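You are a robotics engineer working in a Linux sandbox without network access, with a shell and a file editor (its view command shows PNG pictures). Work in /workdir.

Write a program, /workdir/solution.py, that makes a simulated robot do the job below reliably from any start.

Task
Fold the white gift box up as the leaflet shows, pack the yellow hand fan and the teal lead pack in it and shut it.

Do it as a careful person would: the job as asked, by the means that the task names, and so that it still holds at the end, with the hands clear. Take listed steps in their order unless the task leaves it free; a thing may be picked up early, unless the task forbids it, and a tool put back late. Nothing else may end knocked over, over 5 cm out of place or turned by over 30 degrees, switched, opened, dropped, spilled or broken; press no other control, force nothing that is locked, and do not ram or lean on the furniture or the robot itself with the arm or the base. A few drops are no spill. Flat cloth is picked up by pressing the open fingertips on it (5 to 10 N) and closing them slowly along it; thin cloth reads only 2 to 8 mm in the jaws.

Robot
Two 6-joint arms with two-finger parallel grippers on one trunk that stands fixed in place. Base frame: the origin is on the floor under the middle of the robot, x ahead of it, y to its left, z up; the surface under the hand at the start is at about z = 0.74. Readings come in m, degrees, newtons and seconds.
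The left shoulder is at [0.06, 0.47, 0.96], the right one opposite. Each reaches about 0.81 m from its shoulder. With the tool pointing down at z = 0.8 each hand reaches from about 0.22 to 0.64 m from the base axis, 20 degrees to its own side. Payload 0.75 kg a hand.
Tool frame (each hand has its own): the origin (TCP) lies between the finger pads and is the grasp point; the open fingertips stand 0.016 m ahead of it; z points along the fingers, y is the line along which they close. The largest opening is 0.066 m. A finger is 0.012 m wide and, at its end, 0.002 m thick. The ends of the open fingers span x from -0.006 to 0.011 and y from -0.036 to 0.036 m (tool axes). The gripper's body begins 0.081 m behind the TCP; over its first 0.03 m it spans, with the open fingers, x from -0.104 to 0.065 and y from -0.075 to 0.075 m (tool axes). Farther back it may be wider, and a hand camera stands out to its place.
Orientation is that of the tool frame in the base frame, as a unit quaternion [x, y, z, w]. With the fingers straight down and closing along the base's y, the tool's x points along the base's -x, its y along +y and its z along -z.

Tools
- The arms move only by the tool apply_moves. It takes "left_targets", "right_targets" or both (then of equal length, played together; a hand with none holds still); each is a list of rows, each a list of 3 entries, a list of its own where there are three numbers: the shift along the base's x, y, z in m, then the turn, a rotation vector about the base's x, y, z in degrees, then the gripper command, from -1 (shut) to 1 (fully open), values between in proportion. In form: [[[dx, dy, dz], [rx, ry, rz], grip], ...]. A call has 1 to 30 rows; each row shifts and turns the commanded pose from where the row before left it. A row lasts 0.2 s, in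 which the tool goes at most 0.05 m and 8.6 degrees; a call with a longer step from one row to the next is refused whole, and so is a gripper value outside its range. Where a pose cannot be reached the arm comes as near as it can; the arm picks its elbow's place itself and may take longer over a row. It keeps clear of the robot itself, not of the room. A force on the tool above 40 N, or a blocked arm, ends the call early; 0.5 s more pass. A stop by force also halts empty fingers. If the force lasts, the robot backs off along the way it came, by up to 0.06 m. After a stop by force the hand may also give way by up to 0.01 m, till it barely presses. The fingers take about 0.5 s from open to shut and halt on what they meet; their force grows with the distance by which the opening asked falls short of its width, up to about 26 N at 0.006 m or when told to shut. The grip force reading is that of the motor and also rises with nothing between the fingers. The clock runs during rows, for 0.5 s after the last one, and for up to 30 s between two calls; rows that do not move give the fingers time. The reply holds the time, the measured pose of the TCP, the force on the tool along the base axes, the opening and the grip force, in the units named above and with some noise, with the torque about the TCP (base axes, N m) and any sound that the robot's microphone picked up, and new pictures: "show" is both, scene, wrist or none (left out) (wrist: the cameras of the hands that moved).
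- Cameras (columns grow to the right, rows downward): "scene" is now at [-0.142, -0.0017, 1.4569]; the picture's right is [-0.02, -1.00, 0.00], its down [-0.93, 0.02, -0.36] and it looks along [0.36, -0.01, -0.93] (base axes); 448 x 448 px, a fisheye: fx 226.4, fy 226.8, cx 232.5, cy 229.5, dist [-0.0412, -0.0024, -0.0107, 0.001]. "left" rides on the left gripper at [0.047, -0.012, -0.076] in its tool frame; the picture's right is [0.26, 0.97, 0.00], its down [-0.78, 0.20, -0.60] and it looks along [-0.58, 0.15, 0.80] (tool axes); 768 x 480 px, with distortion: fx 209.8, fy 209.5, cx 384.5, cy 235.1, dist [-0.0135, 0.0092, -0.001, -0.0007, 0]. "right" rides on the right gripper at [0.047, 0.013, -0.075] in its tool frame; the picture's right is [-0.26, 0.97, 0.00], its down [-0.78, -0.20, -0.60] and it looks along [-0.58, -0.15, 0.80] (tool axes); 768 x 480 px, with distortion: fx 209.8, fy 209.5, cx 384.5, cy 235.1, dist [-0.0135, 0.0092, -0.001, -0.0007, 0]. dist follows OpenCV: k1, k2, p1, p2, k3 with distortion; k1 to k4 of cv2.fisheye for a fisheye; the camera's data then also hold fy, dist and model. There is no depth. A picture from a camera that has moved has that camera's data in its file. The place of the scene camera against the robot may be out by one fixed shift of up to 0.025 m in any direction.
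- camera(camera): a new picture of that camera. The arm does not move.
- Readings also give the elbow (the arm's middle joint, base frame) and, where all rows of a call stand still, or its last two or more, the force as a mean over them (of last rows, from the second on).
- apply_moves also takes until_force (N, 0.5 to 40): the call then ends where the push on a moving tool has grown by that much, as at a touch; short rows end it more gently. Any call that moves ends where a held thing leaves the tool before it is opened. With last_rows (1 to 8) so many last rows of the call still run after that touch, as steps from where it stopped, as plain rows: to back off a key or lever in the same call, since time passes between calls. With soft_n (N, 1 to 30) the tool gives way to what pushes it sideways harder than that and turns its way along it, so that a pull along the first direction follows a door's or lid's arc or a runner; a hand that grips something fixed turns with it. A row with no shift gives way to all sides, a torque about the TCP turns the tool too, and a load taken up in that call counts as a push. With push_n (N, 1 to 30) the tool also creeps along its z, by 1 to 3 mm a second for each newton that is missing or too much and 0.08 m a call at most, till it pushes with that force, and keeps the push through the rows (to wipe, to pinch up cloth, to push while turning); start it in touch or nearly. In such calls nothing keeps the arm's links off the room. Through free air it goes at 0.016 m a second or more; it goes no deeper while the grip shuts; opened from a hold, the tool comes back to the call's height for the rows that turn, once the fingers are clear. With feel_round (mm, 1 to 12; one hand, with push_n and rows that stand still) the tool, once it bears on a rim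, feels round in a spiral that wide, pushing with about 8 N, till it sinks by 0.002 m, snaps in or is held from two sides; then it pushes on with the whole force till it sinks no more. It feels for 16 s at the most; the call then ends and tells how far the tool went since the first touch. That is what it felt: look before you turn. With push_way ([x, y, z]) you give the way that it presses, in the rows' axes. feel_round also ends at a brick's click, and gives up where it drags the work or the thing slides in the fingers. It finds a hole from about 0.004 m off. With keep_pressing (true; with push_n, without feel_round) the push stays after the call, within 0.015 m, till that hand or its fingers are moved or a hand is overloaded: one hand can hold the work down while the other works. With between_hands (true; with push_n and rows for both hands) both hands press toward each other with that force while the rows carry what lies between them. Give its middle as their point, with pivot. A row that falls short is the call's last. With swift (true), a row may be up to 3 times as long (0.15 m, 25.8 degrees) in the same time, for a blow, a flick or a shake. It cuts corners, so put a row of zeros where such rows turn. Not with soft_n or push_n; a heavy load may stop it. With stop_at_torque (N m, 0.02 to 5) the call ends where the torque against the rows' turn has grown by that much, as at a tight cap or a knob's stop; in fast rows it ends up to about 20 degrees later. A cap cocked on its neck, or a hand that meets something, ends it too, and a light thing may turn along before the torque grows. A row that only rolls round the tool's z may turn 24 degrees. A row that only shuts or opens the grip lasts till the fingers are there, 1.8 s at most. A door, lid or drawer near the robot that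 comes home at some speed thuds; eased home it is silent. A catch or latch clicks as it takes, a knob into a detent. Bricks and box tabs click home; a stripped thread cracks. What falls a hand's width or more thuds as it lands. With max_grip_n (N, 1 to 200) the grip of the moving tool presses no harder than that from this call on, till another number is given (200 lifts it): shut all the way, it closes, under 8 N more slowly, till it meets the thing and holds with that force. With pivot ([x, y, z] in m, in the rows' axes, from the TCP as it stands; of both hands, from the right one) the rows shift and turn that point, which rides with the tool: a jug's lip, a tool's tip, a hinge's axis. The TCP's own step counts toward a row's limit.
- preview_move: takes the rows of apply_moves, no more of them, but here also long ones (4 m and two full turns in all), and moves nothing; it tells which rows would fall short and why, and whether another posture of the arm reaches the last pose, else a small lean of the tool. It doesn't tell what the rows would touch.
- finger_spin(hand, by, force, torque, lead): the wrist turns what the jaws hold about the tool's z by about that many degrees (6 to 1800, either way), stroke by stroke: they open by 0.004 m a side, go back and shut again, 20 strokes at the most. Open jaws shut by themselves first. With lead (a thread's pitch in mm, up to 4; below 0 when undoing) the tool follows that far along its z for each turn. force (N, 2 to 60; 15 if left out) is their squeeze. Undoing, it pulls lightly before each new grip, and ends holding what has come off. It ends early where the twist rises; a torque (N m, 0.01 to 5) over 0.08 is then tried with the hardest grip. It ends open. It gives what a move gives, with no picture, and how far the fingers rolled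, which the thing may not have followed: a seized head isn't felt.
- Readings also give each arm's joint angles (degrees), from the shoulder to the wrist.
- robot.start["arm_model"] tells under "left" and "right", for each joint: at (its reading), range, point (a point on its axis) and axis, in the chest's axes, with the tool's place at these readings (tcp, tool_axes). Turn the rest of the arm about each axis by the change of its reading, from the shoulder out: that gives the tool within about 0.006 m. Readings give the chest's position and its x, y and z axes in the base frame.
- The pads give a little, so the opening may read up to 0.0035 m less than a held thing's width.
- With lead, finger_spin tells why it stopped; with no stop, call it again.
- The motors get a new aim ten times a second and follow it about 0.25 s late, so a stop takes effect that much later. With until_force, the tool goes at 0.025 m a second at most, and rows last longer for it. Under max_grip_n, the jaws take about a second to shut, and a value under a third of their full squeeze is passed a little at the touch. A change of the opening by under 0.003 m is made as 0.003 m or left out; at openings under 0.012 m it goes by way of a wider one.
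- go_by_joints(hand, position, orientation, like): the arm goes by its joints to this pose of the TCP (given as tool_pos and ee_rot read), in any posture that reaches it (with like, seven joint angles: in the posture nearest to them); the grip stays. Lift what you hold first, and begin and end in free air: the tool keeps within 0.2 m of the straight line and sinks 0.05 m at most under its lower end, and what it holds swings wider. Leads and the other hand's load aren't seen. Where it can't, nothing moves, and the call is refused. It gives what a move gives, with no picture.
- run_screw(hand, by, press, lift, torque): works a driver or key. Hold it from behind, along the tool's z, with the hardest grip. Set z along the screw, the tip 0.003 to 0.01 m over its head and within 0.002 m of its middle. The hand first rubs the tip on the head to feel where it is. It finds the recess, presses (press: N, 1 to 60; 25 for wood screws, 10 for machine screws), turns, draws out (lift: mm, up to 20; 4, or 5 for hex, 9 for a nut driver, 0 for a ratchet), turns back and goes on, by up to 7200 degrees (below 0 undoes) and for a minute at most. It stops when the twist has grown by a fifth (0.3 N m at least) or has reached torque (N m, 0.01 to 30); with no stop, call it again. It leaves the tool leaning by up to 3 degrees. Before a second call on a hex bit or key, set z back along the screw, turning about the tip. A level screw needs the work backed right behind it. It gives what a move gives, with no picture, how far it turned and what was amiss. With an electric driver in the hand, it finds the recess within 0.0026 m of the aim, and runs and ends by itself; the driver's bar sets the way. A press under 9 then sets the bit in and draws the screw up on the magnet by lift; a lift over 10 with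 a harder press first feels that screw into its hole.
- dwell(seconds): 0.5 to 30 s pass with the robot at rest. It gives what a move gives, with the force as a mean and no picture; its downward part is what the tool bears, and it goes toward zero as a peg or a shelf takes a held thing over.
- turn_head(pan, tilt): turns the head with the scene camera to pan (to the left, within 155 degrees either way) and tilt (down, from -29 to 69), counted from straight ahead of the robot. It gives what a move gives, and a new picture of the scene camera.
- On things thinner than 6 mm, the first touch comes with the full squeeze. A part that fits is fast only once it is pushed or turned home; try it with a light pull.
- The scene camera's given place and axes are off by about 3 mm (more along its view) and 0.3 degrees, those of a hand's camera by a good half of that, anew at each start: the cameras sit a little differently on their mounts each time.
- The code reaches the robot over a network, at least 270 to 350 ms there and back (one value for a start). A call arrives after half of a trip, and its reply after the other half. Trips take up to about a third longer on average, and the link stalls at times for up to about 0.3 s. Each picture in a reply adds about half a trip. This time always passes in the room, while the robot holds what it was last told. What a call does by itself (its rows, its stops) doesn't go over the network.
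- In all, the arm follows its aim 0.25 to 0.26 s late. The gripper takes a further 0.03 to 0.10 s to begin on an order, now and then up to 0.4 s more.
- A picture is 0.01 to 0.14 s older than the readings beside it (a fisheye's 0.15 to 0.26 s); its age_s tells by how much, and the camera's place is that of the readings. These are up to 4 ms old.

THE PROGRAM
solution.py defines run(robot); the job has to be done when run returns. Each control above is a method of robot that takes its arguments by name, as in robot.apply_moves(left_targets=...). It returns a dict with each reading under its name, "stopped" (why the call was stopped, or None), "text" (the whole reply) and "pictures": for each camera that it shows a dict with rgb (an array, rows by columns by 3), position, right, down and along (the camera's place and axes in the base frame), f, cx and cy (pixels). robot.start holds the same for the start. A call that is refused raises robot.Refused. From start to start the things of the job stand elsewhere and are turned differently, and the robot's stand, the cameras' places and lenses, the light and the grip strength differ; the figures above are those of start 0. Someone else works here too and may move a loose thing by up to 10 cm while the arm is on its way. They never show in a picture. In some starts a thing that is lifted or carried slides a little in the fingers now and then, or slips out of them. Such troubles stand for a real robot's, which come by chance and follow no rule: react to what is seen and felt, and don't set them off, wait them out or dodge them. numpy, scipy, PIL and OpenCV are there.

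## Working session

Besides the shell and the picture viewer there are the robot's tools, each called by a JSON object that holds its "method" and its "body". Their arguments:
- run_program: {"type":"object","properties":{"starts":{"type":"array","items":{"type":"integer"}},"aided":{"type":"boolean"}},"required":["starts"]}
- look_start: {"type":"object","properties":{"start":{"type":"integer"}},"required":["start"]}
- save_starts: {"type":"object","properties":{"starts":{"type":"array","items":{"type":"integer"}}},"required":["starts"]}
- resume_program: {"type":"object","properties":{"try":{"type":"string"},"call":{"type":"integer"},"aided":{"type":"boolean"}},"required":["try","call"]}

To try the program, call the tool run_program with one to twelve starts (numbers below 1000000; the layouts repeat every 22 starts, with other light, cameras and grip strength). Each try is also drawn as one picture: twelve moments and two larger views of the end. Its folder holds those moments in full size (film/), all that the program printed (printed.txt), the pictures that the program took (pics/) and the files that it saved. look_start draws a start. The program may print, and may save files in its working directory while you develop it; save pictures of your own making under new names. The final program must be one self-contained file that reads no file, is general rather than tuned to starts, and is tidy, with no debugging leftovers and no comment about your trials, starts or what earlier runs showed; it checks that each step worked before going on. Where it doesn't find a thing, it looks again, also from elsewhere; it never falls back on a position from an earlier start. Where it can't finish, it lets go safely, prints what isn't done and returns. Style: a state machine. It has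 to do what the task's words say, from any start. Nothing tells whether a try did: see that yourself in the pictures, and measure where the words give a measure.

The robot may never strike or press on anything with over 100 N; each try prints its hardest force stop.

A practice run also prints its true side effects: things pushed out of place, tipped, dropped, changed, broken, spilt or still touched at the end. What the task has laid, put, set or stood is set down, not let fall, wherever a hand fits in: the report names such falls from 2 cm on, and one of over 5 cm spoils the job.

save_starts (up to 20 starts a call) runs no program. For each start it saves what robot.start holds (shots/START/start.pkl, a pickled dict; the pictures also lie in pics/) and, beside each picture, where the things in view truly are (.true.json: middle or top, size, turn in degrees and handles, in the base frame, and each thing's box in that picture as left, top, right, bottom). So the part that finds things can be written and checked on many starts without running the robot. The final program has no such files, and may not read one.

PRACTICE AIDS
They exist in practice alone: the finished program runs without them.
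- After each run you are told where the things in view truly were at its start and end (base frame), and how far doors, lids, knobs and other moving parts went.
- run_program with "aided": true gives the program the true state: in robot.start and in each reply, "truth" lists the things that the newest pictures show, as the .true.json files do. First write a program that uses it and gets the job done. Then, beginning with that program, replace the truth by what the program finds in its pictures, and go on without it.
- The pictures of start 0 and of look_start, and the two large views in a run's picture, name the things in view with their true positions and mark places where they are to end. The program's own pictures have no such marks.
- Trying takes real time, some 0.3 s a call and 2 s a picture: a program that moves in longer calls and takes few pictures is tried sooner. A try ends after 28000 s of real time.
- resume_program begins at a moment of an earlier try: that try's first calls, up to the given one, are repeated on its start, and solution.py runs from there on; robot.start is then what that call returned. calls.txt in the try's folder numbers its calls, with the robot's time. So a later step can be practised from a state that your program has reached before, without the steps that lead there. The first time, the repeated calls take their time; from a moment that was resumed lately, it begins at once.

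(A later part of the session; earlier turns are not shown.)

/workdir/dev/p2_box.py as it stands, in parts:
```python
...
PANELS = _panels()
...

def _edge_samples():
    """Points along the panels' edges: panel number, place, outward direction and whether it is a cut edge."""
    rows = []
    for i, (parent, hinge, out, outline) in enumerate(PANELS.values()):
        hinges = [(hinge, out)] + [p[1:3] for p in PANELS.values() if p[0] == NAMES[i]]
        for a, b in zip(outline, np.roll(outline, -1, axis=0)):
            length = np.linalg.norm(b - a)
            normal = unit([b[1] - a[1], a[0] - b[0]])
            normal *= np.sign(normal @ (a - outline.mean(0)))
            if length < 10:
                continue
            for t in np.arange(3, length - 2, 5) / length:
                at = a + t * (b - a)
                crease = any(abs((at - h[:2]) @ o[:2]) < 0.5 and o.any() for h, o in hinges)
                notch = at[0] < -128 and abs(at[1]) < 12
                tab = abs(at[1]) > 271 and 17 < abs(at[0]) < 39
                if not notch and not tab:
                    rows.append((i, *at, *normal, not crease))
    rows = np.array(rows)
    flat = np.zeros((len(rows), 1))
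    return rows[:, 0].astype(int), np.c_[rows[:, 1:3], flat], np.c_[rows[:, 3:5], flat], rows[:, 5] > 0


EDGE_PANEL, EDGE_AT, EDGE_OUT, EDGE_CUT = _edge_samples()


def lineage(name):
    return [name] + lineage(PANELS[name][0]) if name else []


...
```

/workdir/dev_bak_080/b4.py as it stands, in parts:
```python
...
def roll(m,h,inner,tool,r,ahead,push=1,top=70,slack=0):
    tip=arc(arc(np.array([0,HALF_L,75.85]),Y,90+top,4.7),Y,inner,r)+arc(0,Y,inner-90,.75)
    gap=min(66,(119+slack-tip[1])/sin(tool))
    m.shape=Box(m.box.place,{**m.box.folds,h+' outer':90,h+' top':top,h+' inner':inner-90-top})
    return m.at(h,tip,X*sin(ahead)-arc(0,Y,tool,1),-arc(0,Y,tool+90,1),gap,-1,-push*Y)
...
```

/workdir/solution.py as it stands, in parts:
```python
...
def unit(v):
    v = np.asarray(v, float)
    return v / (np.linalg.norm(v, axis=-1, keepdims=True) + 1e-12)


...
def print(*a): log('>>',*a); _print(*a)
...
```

```bash
cd /workdir; cat dev/p3_see.py dev/p3t_things.py; cat mk
```

```text
# ---------------------------------------------------------------- seeing

def is_mat(c):
    return (c[..., 1] > 1.3 * c[..., 0] + 3) & (c[..., 1] > 1.02 * c[..., 2]) & (c[..., 0] < 95)


def is_card(c, mat):
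    """Without colour, and lighter than the robot's own grey, going by how light the mat is."""
    return (c[..., 0] > 0.78 * c[..., 1]) & (c[..., 2] > 0.68 * c[..., 1]) & (c[..., 1] > 0.78 * mat[1])


class View:
    """One picture, with the camera's pose as it was read and as it is reckoned to be."""

    def __init__(self, name, reply):
        picture = reply['pictures'][name]
        self.name, self.lens = name, picture
        self.rgb = cv2.GaussianBlur(np.asarray(picture['rgb'], np.float32), (0, 0), 0.7)
        u, _, v = np.linalg.svd(np.array([picture['right'], picture['down'], picture['along']]).T)
        self.read = (np.array(picture['position']) * 1000, u @ v)
        self.at, self.axes = self.read
        self.joints = joint_readings(reply, name) if name in HANDS else None
        self.slack = np.zeros(6)
        mat = self.rgb[is_mat(self.rgb)]
        self.mat = np.median(mat, axis=0) if len(mat) > 500 else np.array([40.0, 90.0, 65.0])

    def corrected(self, error):
        """The camera's pose, given the errors of the joints' zeros and of its mount."""
        at, axes = self.read
        if self.joints is None:
            return at + error[:3], to_matrix(error[3:]) @ axes
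        p0, R0 = forward(self.name, self.joints)
        p, R = forward(self.name, self.joints + error[:6])
        return p + R @ ((at - p0) @ R0 + error[6:9]), R @ to_matrix(error[9:]) @ R0.T @ axes

    def locate(self, error):
        at, axes = self.corrected(error)
        self.at, self.axes = at + self.slack[:3], to_matrix(self.slack[3:]) @ axes

    def pixels(self, points):
        return self.through_lens((np.asarray(points) - self.at) @ self.axes)

    def through_lens(self, q):
        d = self.lens['dist']
        if self.lens['model'] == 'fisheye':
            r = np.hypot(q[..., 0], q[..., 1]) + 1e-9
            angle = np.arctan2(r, q[..., 2])
            k = angle * np.polyval([d[3], d[2], d[1], d[0], 1], angle ** 2) / r
            x, y = q[..., 0] * k, q[..., 1] * k
        else:
            depth = np.maximum(q[..., 2], 0.01)
            a, b = q[..., 0] / depth, q[..., 1] / depth
            r2 = np.minimum(a * a + b * b, 9)
            k = np.polyval([d[4], d[1], d[0], 1], r2)
            x = a * k + 2 * d[2] * a * b + d[3] * (r2 + 2 * a * a)
            y = b * k + d[2] * (r2 + 2 * b * b) + 2 * d[3] * a * b
        return np.stack([self.lens['cx'] + self.lens['f'] * x, self.lens['cy'] + self.lens['fy'] * y], -1)

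    def colours(self, pixels):
        pixels = np.clip(pixels, -50, 2000).astype(np.float32)
        return cv2.remap(self.rgb, pixels[..., 0], pixels[..., 1], cv2.INTER_LINEAR)

    def from_above(self, xs, ys, height):
        x, y = np.meshgrid(xs, ys, indexing='ij')
        return self.colours(self.pixels(np.stack([x, y, np.full_like(x, TABLE + height)], -1)))


def joint_readings(reply, hand):
    return np.array(reply[hand + '_joint angles'])[[0, 1, 3, 4, 5, 6]]


def find_blank(view):
    """Rough place of the flat blank in a picture of the scene camera, or None."""
    step, reach = 4.0, 85
    xs, ys = np.arange(-200, 1000, step), np.arange(-700, 700, step)
    top = view.from_above(xs, ys, CARD)
    mat = is_mat(top)
    card = is_card(top, view.mat) & (cv2.blur(mat.astype(np.float32), (61, 61)) > 0.03)
    evidence = card.astype(np.float32) - mat
    best = (0.45, None)
    for yaw in range(-180, 180, 3):
        shape = np.zeros((2 * reach + 1, 2 * reach + 1), np.uint8)
        for *_, outline in PANELS.values():
            cells = (outline @ rot_z(yaw)[:2, :2].T)[:, ::-1] / step + reach
            cv2.fillPoly(shape, [np.round(cells).astype(np.int32)], 1)
        pattern = 2.0 * shape - cv2.dilate(shape, np.ones((13, 13)))
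        score = cv2.matchTemplate(evidence, pattern.astype(np.float32), cv2.TM_CCORR) / np.abs(pattern).sum()
        i, j = np.unravel_index(score.argmax(), score.shape)
        if score[i, j] > best[0]:
            best = (score[i, j], Box([xs[i + reach], ys[j + reach], yaw]))
    return best[1]


def fingertip_pixels(views):
    """The near corners of the two open fingertips, from several pictures of one hand's camera."""
    view = views[0]
    lightest = np.max([v.rgb[..., 1] for v in views], axis=0)
    found = []
    for s in (1, -1):
        guess = np.round(fingertip_guess(view, s, np.zeros(12))).astype(int)
        patch = lightest[guess[1] - 16:guess[1] + 17, guess[0] - 16:guess[0] + 17]
        patch = cv2.resize(patch, None, fx=4, fy=4, interpolation=cv2.INTER_LINEAR)
        dark, light = np.percentile(patch, (4, 70))
        v, u = np.nonzero(patch < (dark + light) / 2)
        outward = (-0.7 * s, -0.7) if s * SIDE[view.name] < 0 else (-0.25 * s, -0.97)
        k = np.argmax(u * outward[0] + v * outward[1])
        clear = light > 2.2 * dark and 4 < u[k] < 128 and 4 < v[k] < 128
        found.append(guess - 16 + (np.array([u[k], v[k]]) + 0.5) / 4 - 0.5 if clear else None)
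    return found


def fingertip_guess(view, s, error):
    p, R = forward(view.name, view.joints + error[:6])
    at, axes = view.corrected(error)
    return view.through_lens((p + R @ [8.5, 33.0 * s, 16.0] - at) @ axes)


def model_edges(view, frames):
    """The edge samples in view: their numbers, places, pixels, pixel normals, and whether card lies behind."""
    R = np.array([frames[name][0] for name in NAMES])[EDGE_PANEL]
    at = np.einsum('nij,nj->ni', R, EDGE_AT) + np.array([frames[name][1] for name in NAMES])[EDGE_PANEL]
    out, face = np.einsum('nij,nj->ni', R, EDGE_OUT), R[:, :, 2]
    facing = (face * unit(view.at - at)).sum(1)
    at = at + face * np.sign(facing)[:, None] * CARD / 2
    pixel = view.pixels(at)
    along = unit(view.pixels(at + np.cross(face, out)) - pixel)
    normal = view.pixels(at + out) - pixel
    normal = unit(normal - along * (normal * along).sum(1)[:, None])
    height, width = view.rgb.shape[:2]
    distance = np.linalg.norm(at - view.at, axis=1)
    seen = ((np.abs(facing) > 0.12) & ((at - view.at) @ view.axes[:, 2] > 0.3 * distance)
            & (pixel > 4).all(1) & (pixel < [width - 5, height - 5]).all(1))
    k = np.nonzero(seen)[0]
    aside = unit(out[k] - unit(at[k] - view.at) * (out[k] * unit(at[k] - view.at)).sum(1)[:, None]) * 3
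    hidden = first_hit(frames, view.at, at[k]) < 1 - 8 / distance[k]
    behind = first_hit(frames, view.at, at[k] + aside) < np.inf
    k, behind = k[~hidden], behind[~hidden]
    return k, at[k], pixel[k], normal[k], behind


def match_edges(view, frames, reach):
    """For each edge sample, where the picture shows the edge: number, place, normal and miss in pixels."""
    k, at, pixel, normal, behind = model_edges(view, frames)
    k, at, pixel, normal = k[~behind], at[~behind], pixel[~behind], normal[~behind]
    if not len(k):
        return k, at, normal, np.zeros(0)
    steps = np.arange(-reach - 4, reach + 4.1, 0.5)
    profile = view.colours(pixel[:, None] + steps[:, None] * normal[:, None])
    drop = profile[:, 6:-10, 0] - profile[:, 10:-6, 0]
    drop *= is_card(profile[:, :-16], view.mat) & is_mat(profile[:, 16:])
    rows, best = np.arange(len(k)), drop.argmax(1)
    good = (drop[rows, best] > 15) & (best > 0) & (best < drop.shape[1] - 1)
    best = np.clip(best, 1, drop.shape[1] - 2)
    a, b, c = drop[rows, best - 1], drop[rows, best], drop[rows, best + 1]
    miss = steps[8:-8][best] + 0.25 * (a - c) / np.minimum(a - 2 * b + c, -1e-6) * ((a > 0) & (c > 0))
    return k[good], at[good], normal[good], miss[good]


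class Sight:
    """Fits the box model to pictures, and learns on the way how far the arms and cameras are out."""

    PRIOR = {'left': [1.5, 1.5, 1.5, 3, 3, 3, 2, 2, 2, 0.25, 0.25, 0.25], 'scene': [15, 15, 15, 0.3, 0.3, 0.3]}
    PRIOR['right'] = PRIOR['left']
    SLACK = np.array([0.7, 0.7, 0.7, 0.12, 0.12, 0.12])

    def __init__(self):
        self.error = {name: np.zeros(len(prior)) for name, prior in self.PRIOR.items()}
        self.fingertips = {}

    def _camera_slope(self, view):
        """How the camera's pose changes with each error."""
        error = self.error[view.name]
        at, axes = view.corrected(error)
        moved = [view.corrected(error + 0.01 * e) for e in np.eye(len(error))]
        return np.array([np.r_[a - at, to_vector(R @ axes.T)] for a, R in moved]).T / 0.01

    def _fingertip_rows(self, hand):
        view, found = self.fingertips[hand]
        error = self.error[hand]
        for s, pixel in zip((1, -1), found):
            if pixel is not None:
                guess = fingertip_guess(view, s, error)
                moved = np.array([fingertip_guess(view, s, error + 0.01 * e) for e in np.eye(12)])
                yield (moved - guess).T / 0.01, pixel - guess

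    def fit(self, views, box, reaches, place_doubt=(30, 30, 10), fold_doubt=None, learn=False):
        """Moves box onto the pictures. Gives the number of edge points that agree."""
        start, fold_doubt = box.but(), fold_doubt or {}
        names = list(self.PRIOR) if learn else []
        doubt = [place_doubt, [fold_doubt.get(name, 0.01) for name in FOLDS]]
        doubt += [self.PRIOR[name] for name in names] + [self.SLACK] * len(views)
        ends = np.cumsum([len(d) for d in doubt])
        span = [slice(end - len(d), end) for end, d in zip(ends, doubt)]
        weight = 1 / np.concatenate(doubt) ** 2
        for reach in reaches:
            off = [box.place - start.place, [box.folds[name] - start.folds[name] for name in FOLDS]]
            off = np.concatenate(off + [self.error[name] for name in names] + [v.slack for v in views])
            frames, slopes, misses = box.frames(), [], []
            for view, own in zip(views, span[-len(views):]):
                view.locate(self.error[view.name])
                k, at, normal, miss = match_edges(view, frames, reach)
                pixel = view.pixels(at)
                shift = np.stack([((view.pixels(at + 0.1 * e) - pixel) * normal).sum(1) / 0.1 for e in np.eye(3)], 1)

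                def turn(centre):
                    return np.radians(np.cross(at - centre, shift))

                slope = np.zeros((len(k), len(off)))
                slope[:, :3] = np.c_[shift[:, :2], turn(box.point(0, 0, 0))[:, 2]]
                for j, name in enumerate(FOLDS):
                    R, t = frames[name]
                    axis = R @ np.cross(PANELS[name][2], UP)
                    slope[:, 3 + j] = turn(R @ PANELS[name][1] + t) @ axis * CARRIES[EDGE_PANEL[k], j]
                slope[:, own] = -np.c_[shift, turn(view.at)]
                if learn:
                    slope[:, span[2 + names.index(view.name)]] = slope[:, own] @ self._camera_slope(view)
                slopes.append(slope)
                misses.append(miss)
            slope, miss = np.vstack(slopes), np.concatenate(misses)
            fixed, pull = np.diag(weight), -weight * off
            for hand in self.fingertips if learn else ():
                block = span[2 + names.index(hand)]
                for rows, gap in self._fingertip_rows(hand):
                    fixed[block, block] += rows.T @ rows / 0.7 ** 2
                    pull[block] += rows.T @ gap / 0.7 ** 2
            step = np.zeros(len(off))
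            for scale in np.geomspace(reach, max(reach / 8, 0.6), 6):
                trust = 1 / (1 + ((miss - slope @ step) / scale) ** 2) ** 2
                step = np.linalg.solve(fixed + (slope.T * trust) @ slope, pull + slope.T @ (trust * miss))
            box.place += step[:3]
            for name, change in zip(FOLDS, step[span[1]]):
                box.folds[name] += change
            for name, block in zip(names, span[2:]):
                self.error[name] = self.error[name] + step[block]
            for view, own in zip(views, span[-len(views):]):
                view.slack = view.slack + step[own]
        for view in views:
            view.locate(self.error[view.name])
        return int((np.abs(miss - slope @ step) < 1.2).sum())


class Outlines:
    """Card and mat as each camera sees them on the table's plane, to compare with the shadows of a box there."""

    STEP = 3.0
    XS, YS = np.arange(170, 590, STEP), np.arange(-480, 480, STEP)

    def __init__(self, views):
        self.views, self.evidence = views, []
        for view in views:
            top = view.from_above(self.XS, self.YS, 0)
            clear_of_trunk = (self.XS > 245) | (view.at[0] > TRUNK_X)
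            self.evidence.append((is_card(top, view.mat) & clear_of_trunk[:, None]).astype(np.int8) - is_mat(top))

    def score(self, box):
        """Card less mat within the shadows; corners under the table count against the box."""
        corners = [PANELS[name][3] @ R[:, :2].T + t for name, (R, t) in box.frames().items()]
        points, ends = np.vstack(corners), np.cumsum([len(c) for c in corners])
        score = -2 * np.maximum(TABLE - 3 - points[:, 2], 0).sum()
        for view, evidence in zip(self.views, self.evidence):
            cast = view.at + (points - view.at) * (view.at[2] - TABLE) / np.maximum(view.at[2] - points[:, 2:], 20)
            cells = np.round((cast[:, 1::-1] - [self.YS[0], self.XS[0]]) * 16 / self.STEP).astype(np.int32)
            shadow = np.zeros(evidence.shape, np.uint8)
            for panel in np.split(cells, ends[:-1]):
                cv2.fillConvexPoly(shadow, panel, 1, shift=4)
            score += evidence[shadow > 0].sum()
        return score

    def search(self, box, folds):
        """The box moved, and with these folds changed, to fit best: by drawing ever closer round the best guesses."""
        def guess(values):
            return box.but(dict(zip(folds, values[3:])), values[:3])

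        def merit(values):
            return self.score(guess(values)) - 12 * np.sum(((values - start) / doubt) ** 2)

        start = np.array([*box.place, *(box.folds[name] for name in folds)])
        doubt, random = np.array([45.0, 45.0, 14.0] + [25.0] * len(folds)), np.random.default_rng(0)
        middle, spread = start, np.diag(doubt ** 2)
        for _ in range(12):
            guesses = sorted([middle, *random.multivariate_normal(middle, spread, 30 + 12 * len(start))], key=merit)
            best = np.array(guesses[-len(guesses) // 6:])
            spread = 0.85 * np.cov(best.T) + 0.15 * spread
            middle = best.mean(0)
        return guess(middle)


# ---------------------------------------------------------------- the things to pack
# A thing's frame: origin on the table under its middle, x along it (the fan's toward the end of its handle).

def is_yellow(c, boxed):
    """Colours here are relative to the mat's. In the shade of the box they are dimmer."""
    return (c[..., 0] > 1.7 * c[..., 1]) & (c[..., 2] < 0.88 * c[..., 1]) & (c[..., 1] > (0.4 if boxed else 0.55))


def is_teal(c, boxed):
    red, blue = c[..., 0] / (c[..., 1] + 0.01) - 1, c[..., 2] / (c[..., 1] + 0.01) - 1
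    least_red, least_green = (-0.15, 0.4) if boxed else (0.05, 0.9)
    return (blue > 0.14) & (blue < 0.45) & (blue > 0.5 * red) & (red > least_red) & (c[..., 1] > least_green)


def block(*ends):
    """Corners of a block from its ends, each as x, half width, bottom and top."""
    return np.array([(x, y, z) for x, half, *heights in ends for y in (-half, half) for z in heights], float)


def drum(centre, tilt, *rings):
    """Points round a drum from its rings, each as height along the axis and radius."""
    a = np.arange(0, 360, 20)
    return np.vstack([np.c_[r * cos(a), r * sin(a), np.full(len(a), h)] for h, r in rings]) @ rot_y(tilt).T + centre


@dataclass(eq=False)
class Thing:
    name: str
    colour: Callable
    parts: list     # convex solids
    yaws: tuple     # turns after which it looks the same
    grip: tuple     # where the fingertips go
    width: float    # across the jaws
    clear: float    # how far from the middle of the table it is out of the way
    bed: tuple      # its place in the box: x, y, yaw
    leeway: float   # how far from that it may lie
    prop: float     # how high over the floor it is let go
    cant: tuple     # how it is tipped then
    nudge: float    # how far it is pushed toward the back wall, to leave room for the flap

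    def solids(self, place, boxed=False):
        origin = [place[0], place[1], TABLE + boxed * (CARD + self.prop)]
        return [part @ rot_z(place[2]).T + origin for part in self.parts]

    def turn(self, start, end):
        """The least turn that makes the thing at one place look as it does at the other."""
        return wrap((end[2] - start[2]) * len(self.yaws)) / len(self.yaws)


# The pack lies across the box, and the handle of the head-heavy fan rests on it.
LEAD_PACK = Thing('lead pack', is_teal, [block((-45, 12, 0, 22), (45, 12, 0, 22))],
                  yaws=(0, 180), grip=(0, 0, 7), width=23, clear=320,
                  bed=(1, 56, 180), leeway=33, prop=3, cant=(-14, 0, 0), nudge=10)
HAND_FAN = Thing('hand fan', is_yellow,
                 [drum((-58.6, 0, 33.5), 13, (-27.5, 27), (27.5, 30)), block((-32, 16, 12, 42), (78, 16, 0, 25))],
                 yaws=(0,), grip=(-4, 0, 14), width=33, clear=400,
                 bed=(5, 0, 90), leeway=22, prop=8, cant=(0, -11, 0), nudge=0)
THINGS = (LEAD_PACK, HAND_FAN)
TABLE_XS, TABLE_YS = np.arange(170, 660, 3.0), np.arange(-660, 660, 3.0)


def outline_sum(solids, view, evidence):
    """The sum of the evidence within the outline of the solids, and the outline's area, in pixels."""
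    hulls = [view.pixels(solid) for solid in solids]
    corner = np.floor(np.vstack(hulls).min(0)) - 1
    size = np.clip(np.ceil(np.vstack(hulls).max(0)) + 2 - corner, 1, 600).astype(int)
    zoom = int(np.clip(240 // size.max(), 1, 6))
    mask = np.zeros(size[::-1] * zoom, np.uint8)
    for hull in hulls:
        points = np.clip(((hull - corner + 0.5) * zoom - 0.5) * 16, -20000, 20000).astype(np.int32)
        cv2.fillConvexPoly(mask, cv2.convexHull(points), 1, shift=4)
    mask = cv2.resize(mask.astype(np.float32), tuple(size), interpolation=cv2.INTER_AREA)
    window = cv2.warpAffine(evidence, np.c_[np.eye(2), -corner], tuple(size), flags=cv2.INTER_NEAREST)
    return float((mask * window).sum()), float(mask.sum())


def climb(score, place):
    """Shifts and turns a place, in ever smaller steps, for as long as its score grows."""
    best = score(place)
    for size in (12, 6, 3, 1.5, 0.7):
        for _ in range(10):
            swings = [[-sin(place[2]), cos(place[2]), turn] for turn in (1, -1)]
            steps = np.vstack([rot_z(place[2]).T * [1, 1, 0.8], swings]) * size
            tries = place + np.vstack([steps, -steps])
            scores = list(map(score, tries))
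            if max(scores) <= best:
                break
            best, place = max(scores), tries[int(np.argmax(scores))]
    return place


def find_thing(thing, view, near=None, boxed=False):
    """How well a picture shows a thing (up to 1), and its place (x, y, yaw), sought anywhere or round `near`."""
    coloured = thing.colour(view.rgb / view.mat, boxed).astype(np.float32)
    evidence = np.where(coloured, 1, -1.0 * is_mat(view.rgb)).astype(np.float32)
    x, y = np.meshgrid(TABLE_XS, TABLE_YS, indexing='ij')
    pixels = np.clip(view.pixels(np.stack([x, y, np.full_like(x, TABLE + 20)], -1)), -50, 2000).astype(np.float32)
    blob = cv2.remap(coloured, pixels[..., 0], pixels[..., 1], cv2.INTER_NEAREST) > 0
    if near is not None:
        blob &= np.hypot(x - near[0], y - near[1]) < 240
    _, labels = cv2.connectedComponents(cv2.dilate(blob.astype(np.uint8), np.ones((5, 5))))
    sizes = np.bincount(labels[blob], minlength=1)
    if sizes.max() < 40:
        return 0, None

    def score(place):
        return outline_sum(thing.solids(place, boxed), view, evidence)[0]

    middle = np.c_[x[blob], y[blob]][labels[blob] == sizes.argmax()].mean(0)
    starts = sorted((np.array([*middle, yaw]) for yaw in range(0, 360 // len(thing.yaws), 20)), key=score)
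    place = max((climb(score, start) for start in starts[-5:]), key=score)
    if place[0] > TABLE_XS[-1]:
        return 0, None
    solids = thing.solids(place, boxed)
    within, area = outline_sum(solids, view, coloured)
    spilt = outline_sum([1.5 * solid - 0.5 * solid.mean(0) for solid in solids], view, coloured)[0] - within
    return (score(place) - spilt) / (area + 1), place

#!/bin/bash
cd /workdir/dev; cat "$@" > ../solution.py; python3 -m py_compile ../solution.py
```

```bash
cd /workdir; cp -r dev dev_bak_093; ./mk $(cd dev; ls p[1-9]*_*.py); wc -l solution.py; awk 'length>120{print FILENAME": "FNR": "length}' solution.py; grep -n -i "truth\|open(\|pickle\|debug\|dbg\|start [0-9]\|run 0\|trial" solution.py; python3 -m pyflakes solution.py 2>&1 | head; python3 - <<'E'
import ast,re
src=open('/workdir/solution.py').read()
t=ast.parse(src)
names=[]
for n in ast.walk(t):
    if isinstance(n,(ast.FunctionDef,ast.ClassDef)): names.append(n.name)
for n in t.body:
    if isinstance(n,ast.Assign):
        for x in ast.walk(n.targets[0]):
            if isinstance(x,ast.Name): names.append(x.id)
for nm in set(names):
    c=len(re.findall(r'\b'+nm+r'\b',src))
    if c<2: print('unused',nm)
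E
grep -n -B3 -A1 "^# -----" solution.py | head -80
```

```text
1858 solution.py
python3.13: No module named pyflakes
unused run
unused EDGE_CUT
9-import numpy as np
10-from scipy.spatial.transform import Rotation
11-
12:# ---------------------------------------------------------------- geometry and kinematics
13-# Lengths are in mm and angles in degrees throughout; only the robot's own calls use metres.
--
123-    return q + friction * lean - load * [0, 0.19, 0.13, 0.6, 0.3, 0]
124-
125-
126:# ---------------------------------------------------------------- the box
127-# Box frame: origin under the middle of the floor, x toward the lid, y to the left.
--
245-    return nearest
246-
247-
248:# ---------------------------------------------------------------- seeing
249-
--
532-        return guess(middle)
533-
534-
535:# ---------------------------------------------------------------- the things to pack
536-# A thing's frame: origin on the table under its middle, x along it (the fan's toward the end of its handle).
--
650-    spilt = outline_sum([1.5 * solid - 0.5 * solid.mean(0) for solid in solids], view, coloured)[0] - within
651-    return (score(place) - spilt) / (area + 1), place
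652-
653:# ---------------------------------------------------------------- moving
654-
--
848-
849-
850-
851:# ---------------------------------------------------------------- working at the box
852-# Places and directions are given in the box's frame for the left hand, and mirrored for the right.
--
1027-        self.go_aside(*HANDS)
1028-        self.verify(HANDS, *folds)
1029-
1030:# ---------------------------------------------------------------- folding
1031-
--
1344-        self.confirm()
1345-
1346-
1347:# ---------------------------------------------------------------- packing
1348-
--
1559-        if not self.seen_inside(thing):
1560-            raise Trouble(f'the {thing.name} is not in the box')
1561-
1562:# ---------------------------------------------------------------- shutting
1563-# The left hand works the lid while the right one holds the box. Lid angles here are counted from the table behind
--
1759-        return 'fold the wings in'
1760-
1761-
1762:# ---------------------------------------------------------------- the state machine
1763-
```

```bash
cd /workdir; grep -n "EDGE_CUT" dev/*.py | head; python3 - <<'E'
p='/workdir/dev/p2_box.py'
s=open(p).read()
old=s[s.index('def _edge_samples():'):s.index('def lineage')]
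new='''def _edge_samples():
    """Points along the panels' edges: panel number, place and outward direction."""
    rows = []
    for i, (*_, outline) in enumerate(PANELS.values()):
        for a, b in zip(outline, np.roll(outline, -1, axis=0)):
            length = np.linalg.norm(b - a)
            normal = unit([b[1] - a[1], a[0] - b[0]])
            normal *= np.sign(normal @ (a - outline.mean(0)))
            if length < 10:
                continue
            for t in np.arange(3, length - 2, 5) / length:
                at = a + t * (b - a)
                notch = at[0] < -128 and abs(at[1]) < 12
                tab = abs(at[1]) > 271 and 17 < abs(at[0]) < 39
                if not notch and not tab:
                    rows.append((i, *at, 0, *normal, 0))
    rows = np.array(rows)
    return rows[:, 0].astype(int), rows[:, 1:4], rows[:, 4:]


EDGE_PANEL, EDGE_AT, EDGE_OUT = _edge_samples()


'''
open(p,'w').write(s.replace(old,new))
E
cp solution.py /tmp/old_sol.py
cat > mk <<'E'
#!/bin/bash
cd /workdir/dev; python3 - "$@" <<'P'
import sys
open('../solution.py','w').write('\n\n\n'.join(open(f).read().strip('\n') for f in sys.argv[1:])+'\n')
P
python3 -m py_compile ../solution.py
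E
./mk $(cd dev; ls p[1-9]*_*.py); python3 - <<'E'
import sys, importlib.util, numpy as np
def load(p,n):
    sp=importlib.util.spec_from_file_location(n,p); m=importlib.util.module_from_spec(sp); sys.modules[n]=m; sp.loader.exec_module(m); return m
a=load('/tmp/old_sol.py','a'); b=load('/workdir/solution.py','b')
print([np.array_equal(getattr(a,k),getattr(b,k)) for k in ('EDGE_PANEL','EDGE_AT','EDGE_OUT')])
E
awk 'length>120{print FILENAME": "FNR": "length}' solution.py; wc -l solution.py; cat mr
```

```text
dev/p2_box.py:63:EDGE_PANEL, EDGE_AT, EDGE_OUT, EDGE_CUT = _edge_samples()
[True, True, True]
1857 solution.py
#!/bin/bash
# mr BODY [RUN CALL] : build with the debug harness, optionally from a saved moment
cd /workdir/dev; ST=""
if [ -n "$2" ]; then python3 state.py $2 $3; ST=st.py; fi
../mk p[1-9]*_*.py $ST dbg.py $1.py
```

{"method": "run_program", "body": {"starts": [200,201,202,203,204,205,206,207,208,209,210,211]}}

```text
start 200: the program ran to its end; ended at 797 s after 352 calls; force stops 0; side effects: none; picture: runs/094_start200/film.png
truly, at the start (base frame, m): white gift box middle [0.312, 0.018, 0.741], turned -86.0 degrees; yellow hand fan middle [0.448, 0.446, 0.774], turned -15.0 degrees; white gift box inside top [0.316, 0.018, 0.742], turned -86.0 degrees; teal lead pack middle [0.44, -0.285, 0.751], turned -155.0 degrees; white gift box right outer wall middle [0.322, -0.138, 0.741], turned to -0.0 degrees (shut 90.0, open 0.0); white gift box right back ear middle [0.41, -0.116, 0.741], turned to 0.0 degrees (shut 90.0, open 0.0); white gift box right wall top middle [0.324, -0.177, 0.741], turned to 0.0 degrees (shut 90.0, open 0.0); white gift box back wall middle [0.403, 0.024, 0.741], turned to -0.0 degrees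 (shut 90.0, open 0.0); white gift box right front ear middle [0.232, -0.127, 0.741], turned to -0.0 degrees (shut 90.0, open 0.0); white gift box left back ear middle [0.393, 0.163, 0.741], turned to 0.0 degrees (shut 90.0, open 0.0); white gift box left wall top middle [0.3, 0.214, 0.741], turned to 0.0 degrees (shut 90.0, open 0.0); white gift box left outer wall middle [0.303, 0.174, 0.741], turned to -0.0 degrees (shut 90.0, open 0.0); white gift box left inner wall middle [0.298, 0.253, 0.741], turned to 0.0 degrees (shut 90.0, open 0.0); white gift box right inner wall middle [0.327, -0.216, 0.741], turned to 0.0 degrees (shut 90.0, open 0.0); white gift box front wall middle [0.222, 0.013, 0.741], turned to -0.0 degrees (shut 90.0, open 0.0); white gift box right lid wing middle [0.501, -0.109, 0.741], turned to 0.0 degrees (shut 90.0, open 0.0)
truly, at the end (base frame, m): white gift box middle [0.382, 0.001, 0.741], turned -92.0 degrees; white gift box left wall top middle [0.387, 0.117, 0.816], turned to 89.5 degrees (shut 90.0, open 0.0); white gift box right wall top middle [0.377, -0.115, 0.816], turned to 96.6 degrees (shut 90.0, open 0.0); white gift box right lid wing middle [0.379, -0.108, 0.786], turned to 91.9 degrees (shut 90.0, open 0.0); white gift box left lid wing middle [0.388, 0.107, 0.786], turned to 96.9 degrees (shut 90.0, open 0.0); white gift box left outer wall middle [0.387, 0.119, 0.779], turned to 89.7 degrees (shut 90.0, open 0.0); white gift box right outer wall middle [0.377, -0.118, 0.779], turned to 89.7 degrees (shut 90.0, open 0.0); white gift box left inner wall middle [0.387, 0.114, 0.779], turned to 90.0 degrees (shut 90.0, open 0.0); white gift box right inner wall middle [0.377, -0.112, 0.779], turned to 82.8 degrees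 (shut 90.0, open 0.0); white gift box lid middle [0.382, 0.001, 0.814], turned to 91.3 degrees (shut 90.0, open 0.0); white gift box back wall middle [0.435, -0.001, 0.779], turned to 90.9 degrees (shut 90.0, open 0.0); white gift box front wall middle [0.329, 0.003, 0.778], turned to 89.4 degrees (shut 90.0, open 0.0); white gift box tuck flap middle [0.331, 0.003, 0.777], turned to 88.3 degrees (shut 90.0, open 0.0); gift box leaflet middle [0.762, 0.002, 0.873], turned -92.0 degrees
truly, parts that move: white gift box right outer wall turns from 90 (shut) to 0 (open) degrees: -0 at the start, -0.1 to 89.8 on the way, 89.7 at the end; white gift box right back ear turns from 90 (shut) to 0 (open) degrees: 0 at the start, -77.9 to 155.5 on the way, 89.5 at the end; white gift box right wall top turns from 90 (shut) to 0 (open) degrees: 0 at the start, -1.7 to 96.6 on the way, 96.6 at the end; white gift box back wall turns from 90 (shut) to 0 (open) degrees: -0 at the start, -0 to 166.3 on the way, 90.9 at the end; white gift box right front ear turns from 90 (shut) to 0 (open) degrees: -0 at the start, -72.9 to 161.2 on the way, 89.5 at the end; white gift box left back ear turns from 90 (shut) to 0 (open) degrees: 0 at the start, -77.9 to 153.2 on the way, 89.5 at the end; white gift box left wall top turns from 90 (shut) to 0 (open) degrees: 0 at the start, -0.1 to 94.7 on the way, 89.5 at the end; white gift box left outer wall turns from 90 (shut) to 0 (open) degrees: -0 at the start, -0.1 to 90 on the way, 89.7 at the end
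Done: the box is folded, packed and shut.

start 201: the program ran to its end; ended at 815 s after 351 calls; force stops 0; side effects: none; picture: runs/094_start201/film.png
truly, at the start (base frame, m): white gift box middle [0.331, 0.029, 0.741], turned -97.0 degrees; yellow hand fan middle [0.549, 0.343, 0.774], turned 13.0 degrees; white gift box inside top [0.335, 0.029, 0.742], turned -97.0 degrees; teal lead pack middle [0.421, -0.259, 0.751], turned 108.0 degrees; white gift box left wall top middle [0.356, 0.223, 0.741], turned to 0.0 degrees (shut 90.0, open 0.0); white gift box left inner wall middle [0.361, 0.262, 0.741], turned to 0.0 degrees (shut 90.0, open 0.0); white gift box left outer wall middle [0.351, 0.184, 0.741], turned to -0.0 degrees (shut 90.0, open 0.0); white gift box left front ear middle [0.26, 0.179, 0.741], turned to -0.0 degrees (shut 90.0, open 0.0); white gift box left back ear middle [0.438, 0.156, 0.741], turned to 0.0 degrees (shut 90.0, open 0.0); white gift box right outer wall middle [0.311, -0.125, 0.741], turned to -0.0 degrees (shut 90.0, open 0.0); white gift box right front ear middle [0.225, -0.098, 0.741], turned to -0.0 degrees (shut 90.0, open 0.0); white gift box right wall top middle [0.306, -0.165, 0.741], turned to 0.0 degrees (shut 90.0, open 0.0); white gift box left lid wing middle [0.528, 0.143, 0.741], turned to 0.0 degrees (shut 90.0, open 0.0); white gift box right inner wall middle [0.301, -0.204, 0.741], turned to 0.0 degrees (shut 90.0, open 0.0); white gift box right back ear middle [0.402, -0.121, 0.741], turned to 0.0 degrees (shut 90.0, open 0.0); white gift box front wall middle [0.241, 0.041, 0.741], turned to -0.0 degrees (shut 90.0, open 0.0)
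truly, at the end (base frame, m): white gift box right wall top middle [0.377, -0.12, 0.816], turned to 95.3 degrees (shut 90.0, open 0.0); white gift box left wall top middle [0.379, 0.112, 0.816], turned to 88.1 degrees (shut 90.0, open 0.0); white gift box right lid wing middle [0.378, -0.112, 0.786], turned to 93.9 degrees (shut 90.0, open 0.0); white gift box left lid wing middle [0.381, 0.105, 0.786], turned to 91.2 degrees (shut 90.0, open 0.0); white gift box right outer wall middle [0.377, -0.123, 0.779], turned to 89.7 degrees (shut 90.0, open 0.0); white gift box left outer wall middle [0.379, 0.114, 0.779], turned to 89.7 degrees (shut 90.0, open 0.0); white gift box right inner wall middle [0.377, -0.118, 0.779], turned to 84.1 degrees (shut 90.0, open 0.0); white gift box left inner wall middle [0.379, 0.109, 0.779], turned to 91.3 degrees (shut 90.0, open 0.0); white gift box lid middle [0.378, -0.004, 0.814], turned to 91.5 degrees (shut 90.0, open 0.0); white gift box back wall middle [0.431, -0.005, 0.779], turned to 90.8 degrees (shut 90.0, open 0.0); white gift box front wall middle [0.324, -0.004, 0.778], turned to 89.4 degrees (shut 90.0, open 0.0); white gift box tuck flap middle [0.326, -0.004, 0.777], turned to 88.2 degrees (shut 90.0, open 0.0); gift box leaflet middle [0.761, 0.097, 0.873], turned -90.0 degrees; manual carton middle [0.75, -0.4, 0.795], turned -88.0 degrees
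truly, parts that move: white gift box left wall top turns from 90 (shut) to 0 (open) degrees: 0 at the start, -3.5 to 93.7 on the way, 88.1 at the end; white gift box left inner wall turns from 90 (shut) to 0 (open) degrees: 0 at the start, -0.1 to 108.1 on the way, 91.3 at the end; white gift box left outer wall turns from 90 (shut) to 0 (open) degrees: -0 at the start, -0.4 to 90.3 on the way, 89.7 at the end; white gift box left front ear turns from 90 (shut) to 0 (open) degrees: -0 at the start, -75.2 to 162.5 on the way, 89.5 at the end; white gift box left back ear turns from 90 (shut) to 0 (open) degrees: 0 at the start, -72.5 to 154.7 on the way, 89.5 at the end; white gift box right outer wall turns from 90 (shut) to 0 (open) degrees: -0 at the start, -0 to 90.3 on the way, 89.7 at the end; white gift box right front ear turns from 90 (shut) to 0 (open) degrees: -0 at the start, -75.2 to 168.2 on the way, 89.5 at the end; white gift box right wall top turns from 90 (shut) to 0 (open) degrees: 0 at the start, -3.5 to 98.5 on the way, 95.3 at the end
Done: the box is folded, packed and shut.

start 202: the program ran to its end; ended at 785 s after 342 calls; force stops 0; side effects: none; picture: runs/094_start202/film.png
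truly, at the start (base frame, m): white gift box middle [0.338, -0.105, 0.741], turned -60.0 degrees; yellow hand fan middle [0.51, 0.328, 0.774], turned 47.0 degrees; white gift box inside top [0.342, -0.103, 0.742], turned -60.0 degrees; teal lead pack middle [0.313, -0.442, 0.751], turned -11.0 degrees; white gift box left back ear middle [0.345, 0.061, 0.741], turned to 0.0 degrees (shut 90.0, open 0.0); white gift box left lid wing middle [0.425, 0.106, 0.741], turned to 0.0 degrees (shut 90.0, open 0.0); white gift box left outer wall middle [0.26, 0.029, 0.741], turned to -0.0 degrees (shut 90.0, open 0.0); white gift box left wall top middle [0.239, 0.064, 0.741], turned to 0.0 degrees (shut 90.0, open 0.0); white gift box left inner wall middle [0.22, 0.098, 0.741], turned to 0.0 degrees (shut 90.0, open 0.0); white gift box back wall middle [0.417, -0.059, 0.741], turned to -0.0 degrees (shut 90.0, open 0.0); white gift box lid middle [0.495, -0.014, 0.741], turned to -0.0 degrees (shut 90.0, open 0.0); white gift box tuck flap middle [0.569, 0.03, 0.741], turned to -0.0 degrees (shut 90.0, open 0.0); white gift box right front ear middle [0.332, -0.271, 0.741], turned to -0.0 degrees (shut 90.0, open 0.0); white gift box front wall middle [0.26, -0.151, 0.741], turned to -0.0 degrees (shut 90.0, open 0.0); white gift box right outer wall middle [0.417, -0.24, 0.741], turned to -0.0 degrees (shut 90.0, open 0.0); white gift box right wall top middle [0.437, -0.274, 0.741], turned to 0.0 degrees (shut 90.0, open 0.0)
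truly, at the end (base frame, m): white gift box right wall top middle [0.376, -0.129, 0.816], turned to 96.8 degrees (shut 90.0, open 0.0); white gift box left wall top middle [0.38, 0.103, 0.816], turned to 86.6 degrees (shut 90.0, open 0.0); white gift box right lid wing middle [0.377, -0.121, 0.786], turned to 95.2 degrees (shut 90.0, open 0.0); white gift box right outer wall middle [0.376, -0.132, 0.779], turned to 89.7 degrees (shut 90.0, open 0.0); white gift box right inner wall middle [0.376, -0.127, 0.779], turned to 82.6 degrees (shut 90.0, open 0.0); white gift box left lid wing middle [0.381, 0.096, 0.786], turned to 91.6 degrees (shut 90.0, open 0.0); white gift box left outer wall middle [0.38, 0.105, 0.779], turned to 89.7 degrees (shut 90.0, open 0.0); white gift box left inner wall middle [0.38, 0.1, 0.779], turned to 92.8 degrees (shut 90.0, open 0.0); white gift box lid middle [0.378, -0.013, 0.814], turned to 91.3 degrees (shut 90.0, open 0.0); white gift box back wall middle [0.431, -0.014, 0.779], turned to 91.0 degrees (shut 90.0, open 0.0); white gift box front wall middle [0.324, -0.012, 0.778], turned to 89.3 degrees (shut 90.0, open 0.0); white gift box tuck flap middle [0.326, -0.012, 0.777], turned to 88.4 degrees (shut 90.0, open 0.0); gift box leaflet middle [0.767, -0.099, 0.873], turned -91.0 degrees
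truly, parts that move: white gift box left back ear turns from 90 (shut) to 0 (open) degrees: 0 at the start, -71.4 to 152.8 on the way, 89.5 at the end; white gift box left lid wing turns from 90 (shut) to 0 (open) degrees: 0 at the start, 0 to 172 on the way, 91.6 at the end; white gift box left outer wall turns from 90 (shut) to 0 (open) degrees: -0 at the start, -0 to 89.9 on the way, 89.7 at the end; white gift box left wall top turns from 90 (shut) to 0 (open) degrees: 0 at the start, 0 to 90.6 on the way, 86.6 at the end; white gift box left inner wall turns from 90 (shut) to 0 (open) degrees: 0 at the start, 0 to 108.1 on the way, 92.8 at the end; white gift box back wall turns from 90 (shut) to 0 (open) degrees: -0 at the start, -0 to 164.7 on the way, 91 at the end; white gift box lid turns from 90 (shut) to 0 (open) degrees: -0 at the start, -140 to 91.3 on the way, 91.3 at the end; white gift box tuck flap turns from 90 (shut) to 0 (open) degrees: -0 at the start, -0 to 112.9 on the way, 88.4 at the end
Done: the box is folded, packed and shut.

start 203: the program ran to its end; ended at 809 s after 359 calls; force stops 0; side effects: none; picture: runs/094_start203/film.png
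truly, at the start (base frame, m): white gift box middle [0.341, 0.078, 0.741], turned -114.0 degrees; yellow hand fan middle [0.553, 0.484, 0.774], turned 107.0 degrees; white gift box inside top [0.344, 0.076, 0.742], turned -114.0 degrees; teal lead pack middle [0.51, -0.275, 0.751], turned -106.0 degrees; white gift box left outer wall middle [0.404, 0.221, 0.741], turned to -0.0 degrees (shut 90.0, open 0.0); white gift box left front ear middle [0.315, 0.242, 0.741], turned to -0.0 degrees (shut 90.0, open 0.0); white gift box left wall top middle [0.42, 0.257, 0.741], turned to 0.0 degrees (shut 90.0, open 0.0); white gift box left back ear middle [0.479, 0.17, 0.741], turned to 0.0 degrees (shut 90.0, open 0.0); white gift box left inner wall middle [0.436, 0.293, 0.741], turned to 0.0 degrees (shut 90.0, open 0.0); white gift box front wall middle [0.258, 0.114, 0.741], turned to -0.0 degrees (shut 90.0, open 0.0); white gift box right outer wall middle [0.278, -0.065, 0.741], turned to -0.0 degrees (shut 90.0, open 0.0); white gift box right wall top middle [0.262, -0.101, 0.741], turned to 0.0 degrees (shut 90.0, open 0.0); white gift box right front ear middle [0.203, -0.014, 0.741], turned to -0.0 degrees (shut 90.0, open 0.0); white gift box back wall middle [0.424, 0.041, 0.741], turned to -0.0 degrees (shut 90.0, open 0.0); white gift box right back ear middle [0.366, -0.086, 0.741], turned to 0.0 degrees (shut 90.0, open 0.0); white gift box right inner wall middle [0.246, -0.137, 0.741], turned to 0.0 degrees (shut 90.0, open 0.0)
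truly, at the end (base frame, m): white gift box middle [0.369, -0.004, 0.741], turned -91.0 degrees; white gift box right wall top middle [0.367, -0.121, 0.816], turned to 96.7 degrees (shut 90.0, open 0.0); white gift box left wall top middle [0.371, 0.112, 0.816], turned to 86.5 degrees (shut 90.0, open 0.0); white gift box right lid wing middle [0.368, -0.113, 0.786], turned to 92.0 degrees (shut 90.0, open 0.0); white gift box right outer wall middle [0.367, -0.123, 0.779], turned to 89.7 degrees (shut 90.0, open 0.0); white gift box right inner wall middle [0.367, -0.118, 0.779], turned to 82.8 degrees (shut 90.0, open 0.0); white gift box left lid wing middle [0.372, 0.104, 0.786], turned to 92.1 degrees (shut 90.0, open 0.0); white gift box left outer wall middle [0.371, 0.114, 0.779], turned to 89.7 degrees (shut 90.0, open 0.0); white gift box left inner wall middle [0.371, 0.109, 0.779], turned to 92.9 degrees (shut 90.0, open 0.0); white gift box lid middle [0.369, -0.004, 0.814], turned to 91.3 degrees (shut 90.0, open 0.0); white gift box back wall middle [0.422, -0.005, 0.779], turned to 91.0 degrees (shut 90.0, open 0.0); white gift box front wall middle [0.315, -0.003, 0.778], turned to 89.3 degrees (shut 90.0, open 0.0); white gift box tuck flap middle [0.317, -0.004, 0.777], turned to 88.4 degrees (shut 90.0, open 0.0); gift box leaflet middle [0.758, 0.031, 0.873], turned -93.0 degrees
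truly, parts that move: white gift box left outer wall turns from 90 (shut) to 0 (open) degrees: -0 at the start, -0.3 to 90 on the way, 89.7 at the end; white gift box left front ear turns from 90 (shut) to 0 (open) degrees: -0 at the start, -75.5 to 162.1 on the way, 89.5 at the end; white gift box left wall top turns from 90 (shut) to 0 (open) degrees: 0 at the start, -1.7 to 92.4 on the way, 86.5 at the end; white gift box left back ear turns from 90 (shut) to 0 (open) degrees: 0 at the start, -73.3 to 155 on the way, 89.5 at the end; white gift box left inner wall turns from 90 (shut) to 0 (open) degrees: 0 at the start, 0 to 108.2 on the way, 92.9 at the end; white gift box front wall turns from 90 (shut) to 0 (open) degrees: -0 at the start, -0 to 163.8 on the way, 89.3 at the end; white gift box right outer wall turns from 90 (shut) to 0 (open) degrees: -0 at the start, -0 to 90.3 on the way, 89.7 at the end; white gift box right wall top turns from 90 (shut) to 0 (open) degrees: 0 at the start, 0 to 101.8 on the way, 96.7 at the end
Done: the box is folded, packed and shut.

start 204: the program ran to its end; ended at 815 s after 362 calls; force stops 1, the hardest at 40 N; side effects: none; picture: runs/094_start204/film.png
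truly, at the start (base frame, m): white gift box middle [0.259, 0.034, 0.741], turned -104.0 degrees; yellow hand fan middle [0.428, 0.422, 0.774], turned 74.0 degrees; white gift box inside top [0.263, 0.033, 0.742], turned -104.0 degrees; teal lead pack middle [0.42, -0.283, 0.751], turned 80.0 degrees; white gift box right back ear middle [0.313, -0.123, 0.741], turned to 0.0 degrees (shut 90.0, open 0.0); white gift box right lid wing middle [0.402, -0.143, 0.741], turned to 0.0 degrees (shut 90.0, open 0.0); white gift box back wall middle [0.348, 0.013, 0.741], turned to -0.0 degrees (shut 90.0, open 0.0); white gift box lid middle [0.435, -0.009, 0.741], turned to -0.0 degrees (shut 90.0, open 0.0); white gift box right outer wall middle [0.222, -0.118, 0.741], turned to -0.0 degrees (shut 90.0, open 0.0); white gift box right wall top middle [0.213, -0.156, 0.741], turned to 0.0 degrees (shut 90.0, open 0.0); white gift box left inner wall middle [0.315, 0.262, 0.741], turned to 0.0 degrees (shut 90.0, open 0.0); white gift box left wall top middle [0.305, 0.224, 0.741], turned to 0.0 degrees (shut 90.0, open 0.0); white gift box left back ear middle [0.379, 0.149, 0.741], turned to 0.0 degrees (shut 90.0, open 0.0); white gift box left lid wing middle [0.467, 0.126, 0.741], turned to 0.0 degrees (shut 90.0, open 0.0); white gift box right inner wall middle [0.204, -0.194, 0.741], turned to 0.0 degrees (shut 90.0, open 0.0); white gift box tuck flap middle [0.519, -0.029, 0.741], turned to -0.0 degrees (shut 90.0, open 0.0)
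truly, at the end (base frame, m): white gift box middle [0.377, -0.001, 0.741], turned -91.0 degrees; white gift box right wall top middle [0.375, -0.117, 0.816], turned to 96.7 degrees (shut 90.0, open 0.0); white gift box left wall top middle [0.378, 0.116, 0.816], turned to 86.6 degrees (shut 90.0, open 0.0); white gift box right lid wing middle [0.377, -0.108, 0.786], turned to 95.3 degrees (shut 90.0, open 0.0); white gift box right outer wall middle [0.375, -0.119, 0.779], turned to 89.7 degrees (shut 90.0, open 0.0); white gift box left lid wing middle [0.379, 0.108, 0.786], turned to 92.2 degrees (shut 90.0, open 0.0); white gift box right inner wall middle [0.375, -0.114, 0.779], turned to 82.8 degrees (shut 90.0, open 0.0); white gift box left outer wall middle [0.378, 0.118, 0.779], turned to 89.7 degrees (shut 90.0, open 0.0); white gift box left inner wall middle [0.378, 0.113, 0.779], turned to 92.9 degrees (shut 90.0, open 0.0); white gift box lid middle [0.377, -0.001, 0.814], turned to 91.4 degrees (shut 90.0, open 0.0); white gift box back wall middle [0.429, -0.001, 0.779], turned to 90.9 degrees (shut 90.0, open 0.0); white gift box front wall middle [0.323, 0.0, 0.778], turned to 89.4 degrees (shut 90.0, open 0.0); white gift box tuck flap middle [0.325, 0.0, 0.777], turned to 88.3 degrees (shut 90.0, open 0.0); gift box leaflet middle [0.714, 0.03, 0.873], turned -88.0 degrees; manual carton middle [0.7, -0.45, 0.795], turned -88.0 degrees
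truly, parts that move: white gift box right back ear turns from 90 (shut) to 0 (open) degrees: 0 at the start, -75.9 to 153.2 on the way, 89.5 at the end; white gift box right lid wing turns from 90 (shut) to 0 (open) degrees: 0 at the start, 0 to 172 on the way, 95.3 at the end; white gift box back wall turns from 90 (shut) to 0 (open) degrees: -0 at the start, -0 to 165.7 on the way, 90.9 at the end; white gift box lid turns from 90 (shut) to 0 (open) degrees: -0 at the start, -140 to 91.4 on the way, 91.4 at the end; white gift box right outer wall turns from 90 (shut) to 0 (open) degrees: -0 at the start, -0.1 to 90.3 on the way, 89.7 at the end; white gift box right wall top turns from 90 (shut) to 0 (open) degrees: 0 at the start, -3.4 to 97.8 on the way, 96.7 at the end; white gift box left inner wall turns from 90 (shut) to 0 (open) degrees: 0 at the start, 0 to 110.6 on the way, 92.9 at the end; white gift box left wall top turns from 90 (shut) to 0 (open) degrees: 0 at the start, -4.4 to 89 on the way, 86.6 at the end
Done: the box is folded, packed and shut.

start 205: the program ran to its end; ended at 854 s after 369 calls; force stops 0; side effects: none; picture: runs/094_start205/film.png
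truly, at the start (base frame, m): white gift box middle [0.337, 0.009, 0.741], turned -99.0 degrees; yellow hand fan middle [0.54, 0.305, 0.774], turned -92.0 degrees; white gift box inside top [0.341, 0.009, 0.742], turned -99.0 degrees; teal lead pack middle [0.391, -0.346, 0.751], turned -88.0 degrees; white gift box left wall top middle [0.367, 0.203, 0.741], turned to 0.0 degrees (shut 90.0, open 0.0); white gift box left outer wall middle [0.361, 0.164, 0.741], turned to -0.0 degrees (shut 90.0, open 0.0); white gift box left inner wall middle [0.373, 0.242, 0.741], turned to 0.0 degrees (shut 90.0, open 0.0); white gift box left back ear middle [0.446, 0.134, 0.741], turned to 0.0 degrees (shut 90.0, open 0.0); white gift box left front ear middle [0.27, 0.161, 0.741], turned to -0.0 degrees (shut 90.0, open 0.0); white gift box left lid wing middle [0.537, 0.119, 0.741], turned to 0.0 degrees (shut 90.0, open 0.0); white gift box back wall middle [0.427, -0.005, 0.741], turned to -0.0 degrees (shut 90.0, open 0.0); white gift box front wall middle [0.247, 0.023, 0.741], turned to -0.0 degrees (shut 90.0, open 0.0); white gift box right front ear middle [0.227, -0.115, 0.741], turned to -0.0 degrees (shut 90.0, open 0.0); white gift box right outer wall middle [0.313, -0.145, 0.741], turned to -0.0 degrees (shut 90.0, open 0.0); white gift box right wall top middle [0.307, -0.184, 0.741], turned to 0.0 degrees (shut 90.0, open 0.0); white gift box right inner wall middle [0.301, -0.223, 0.741], turned to 0.0 degrees (shut 90.0, open 0.0)
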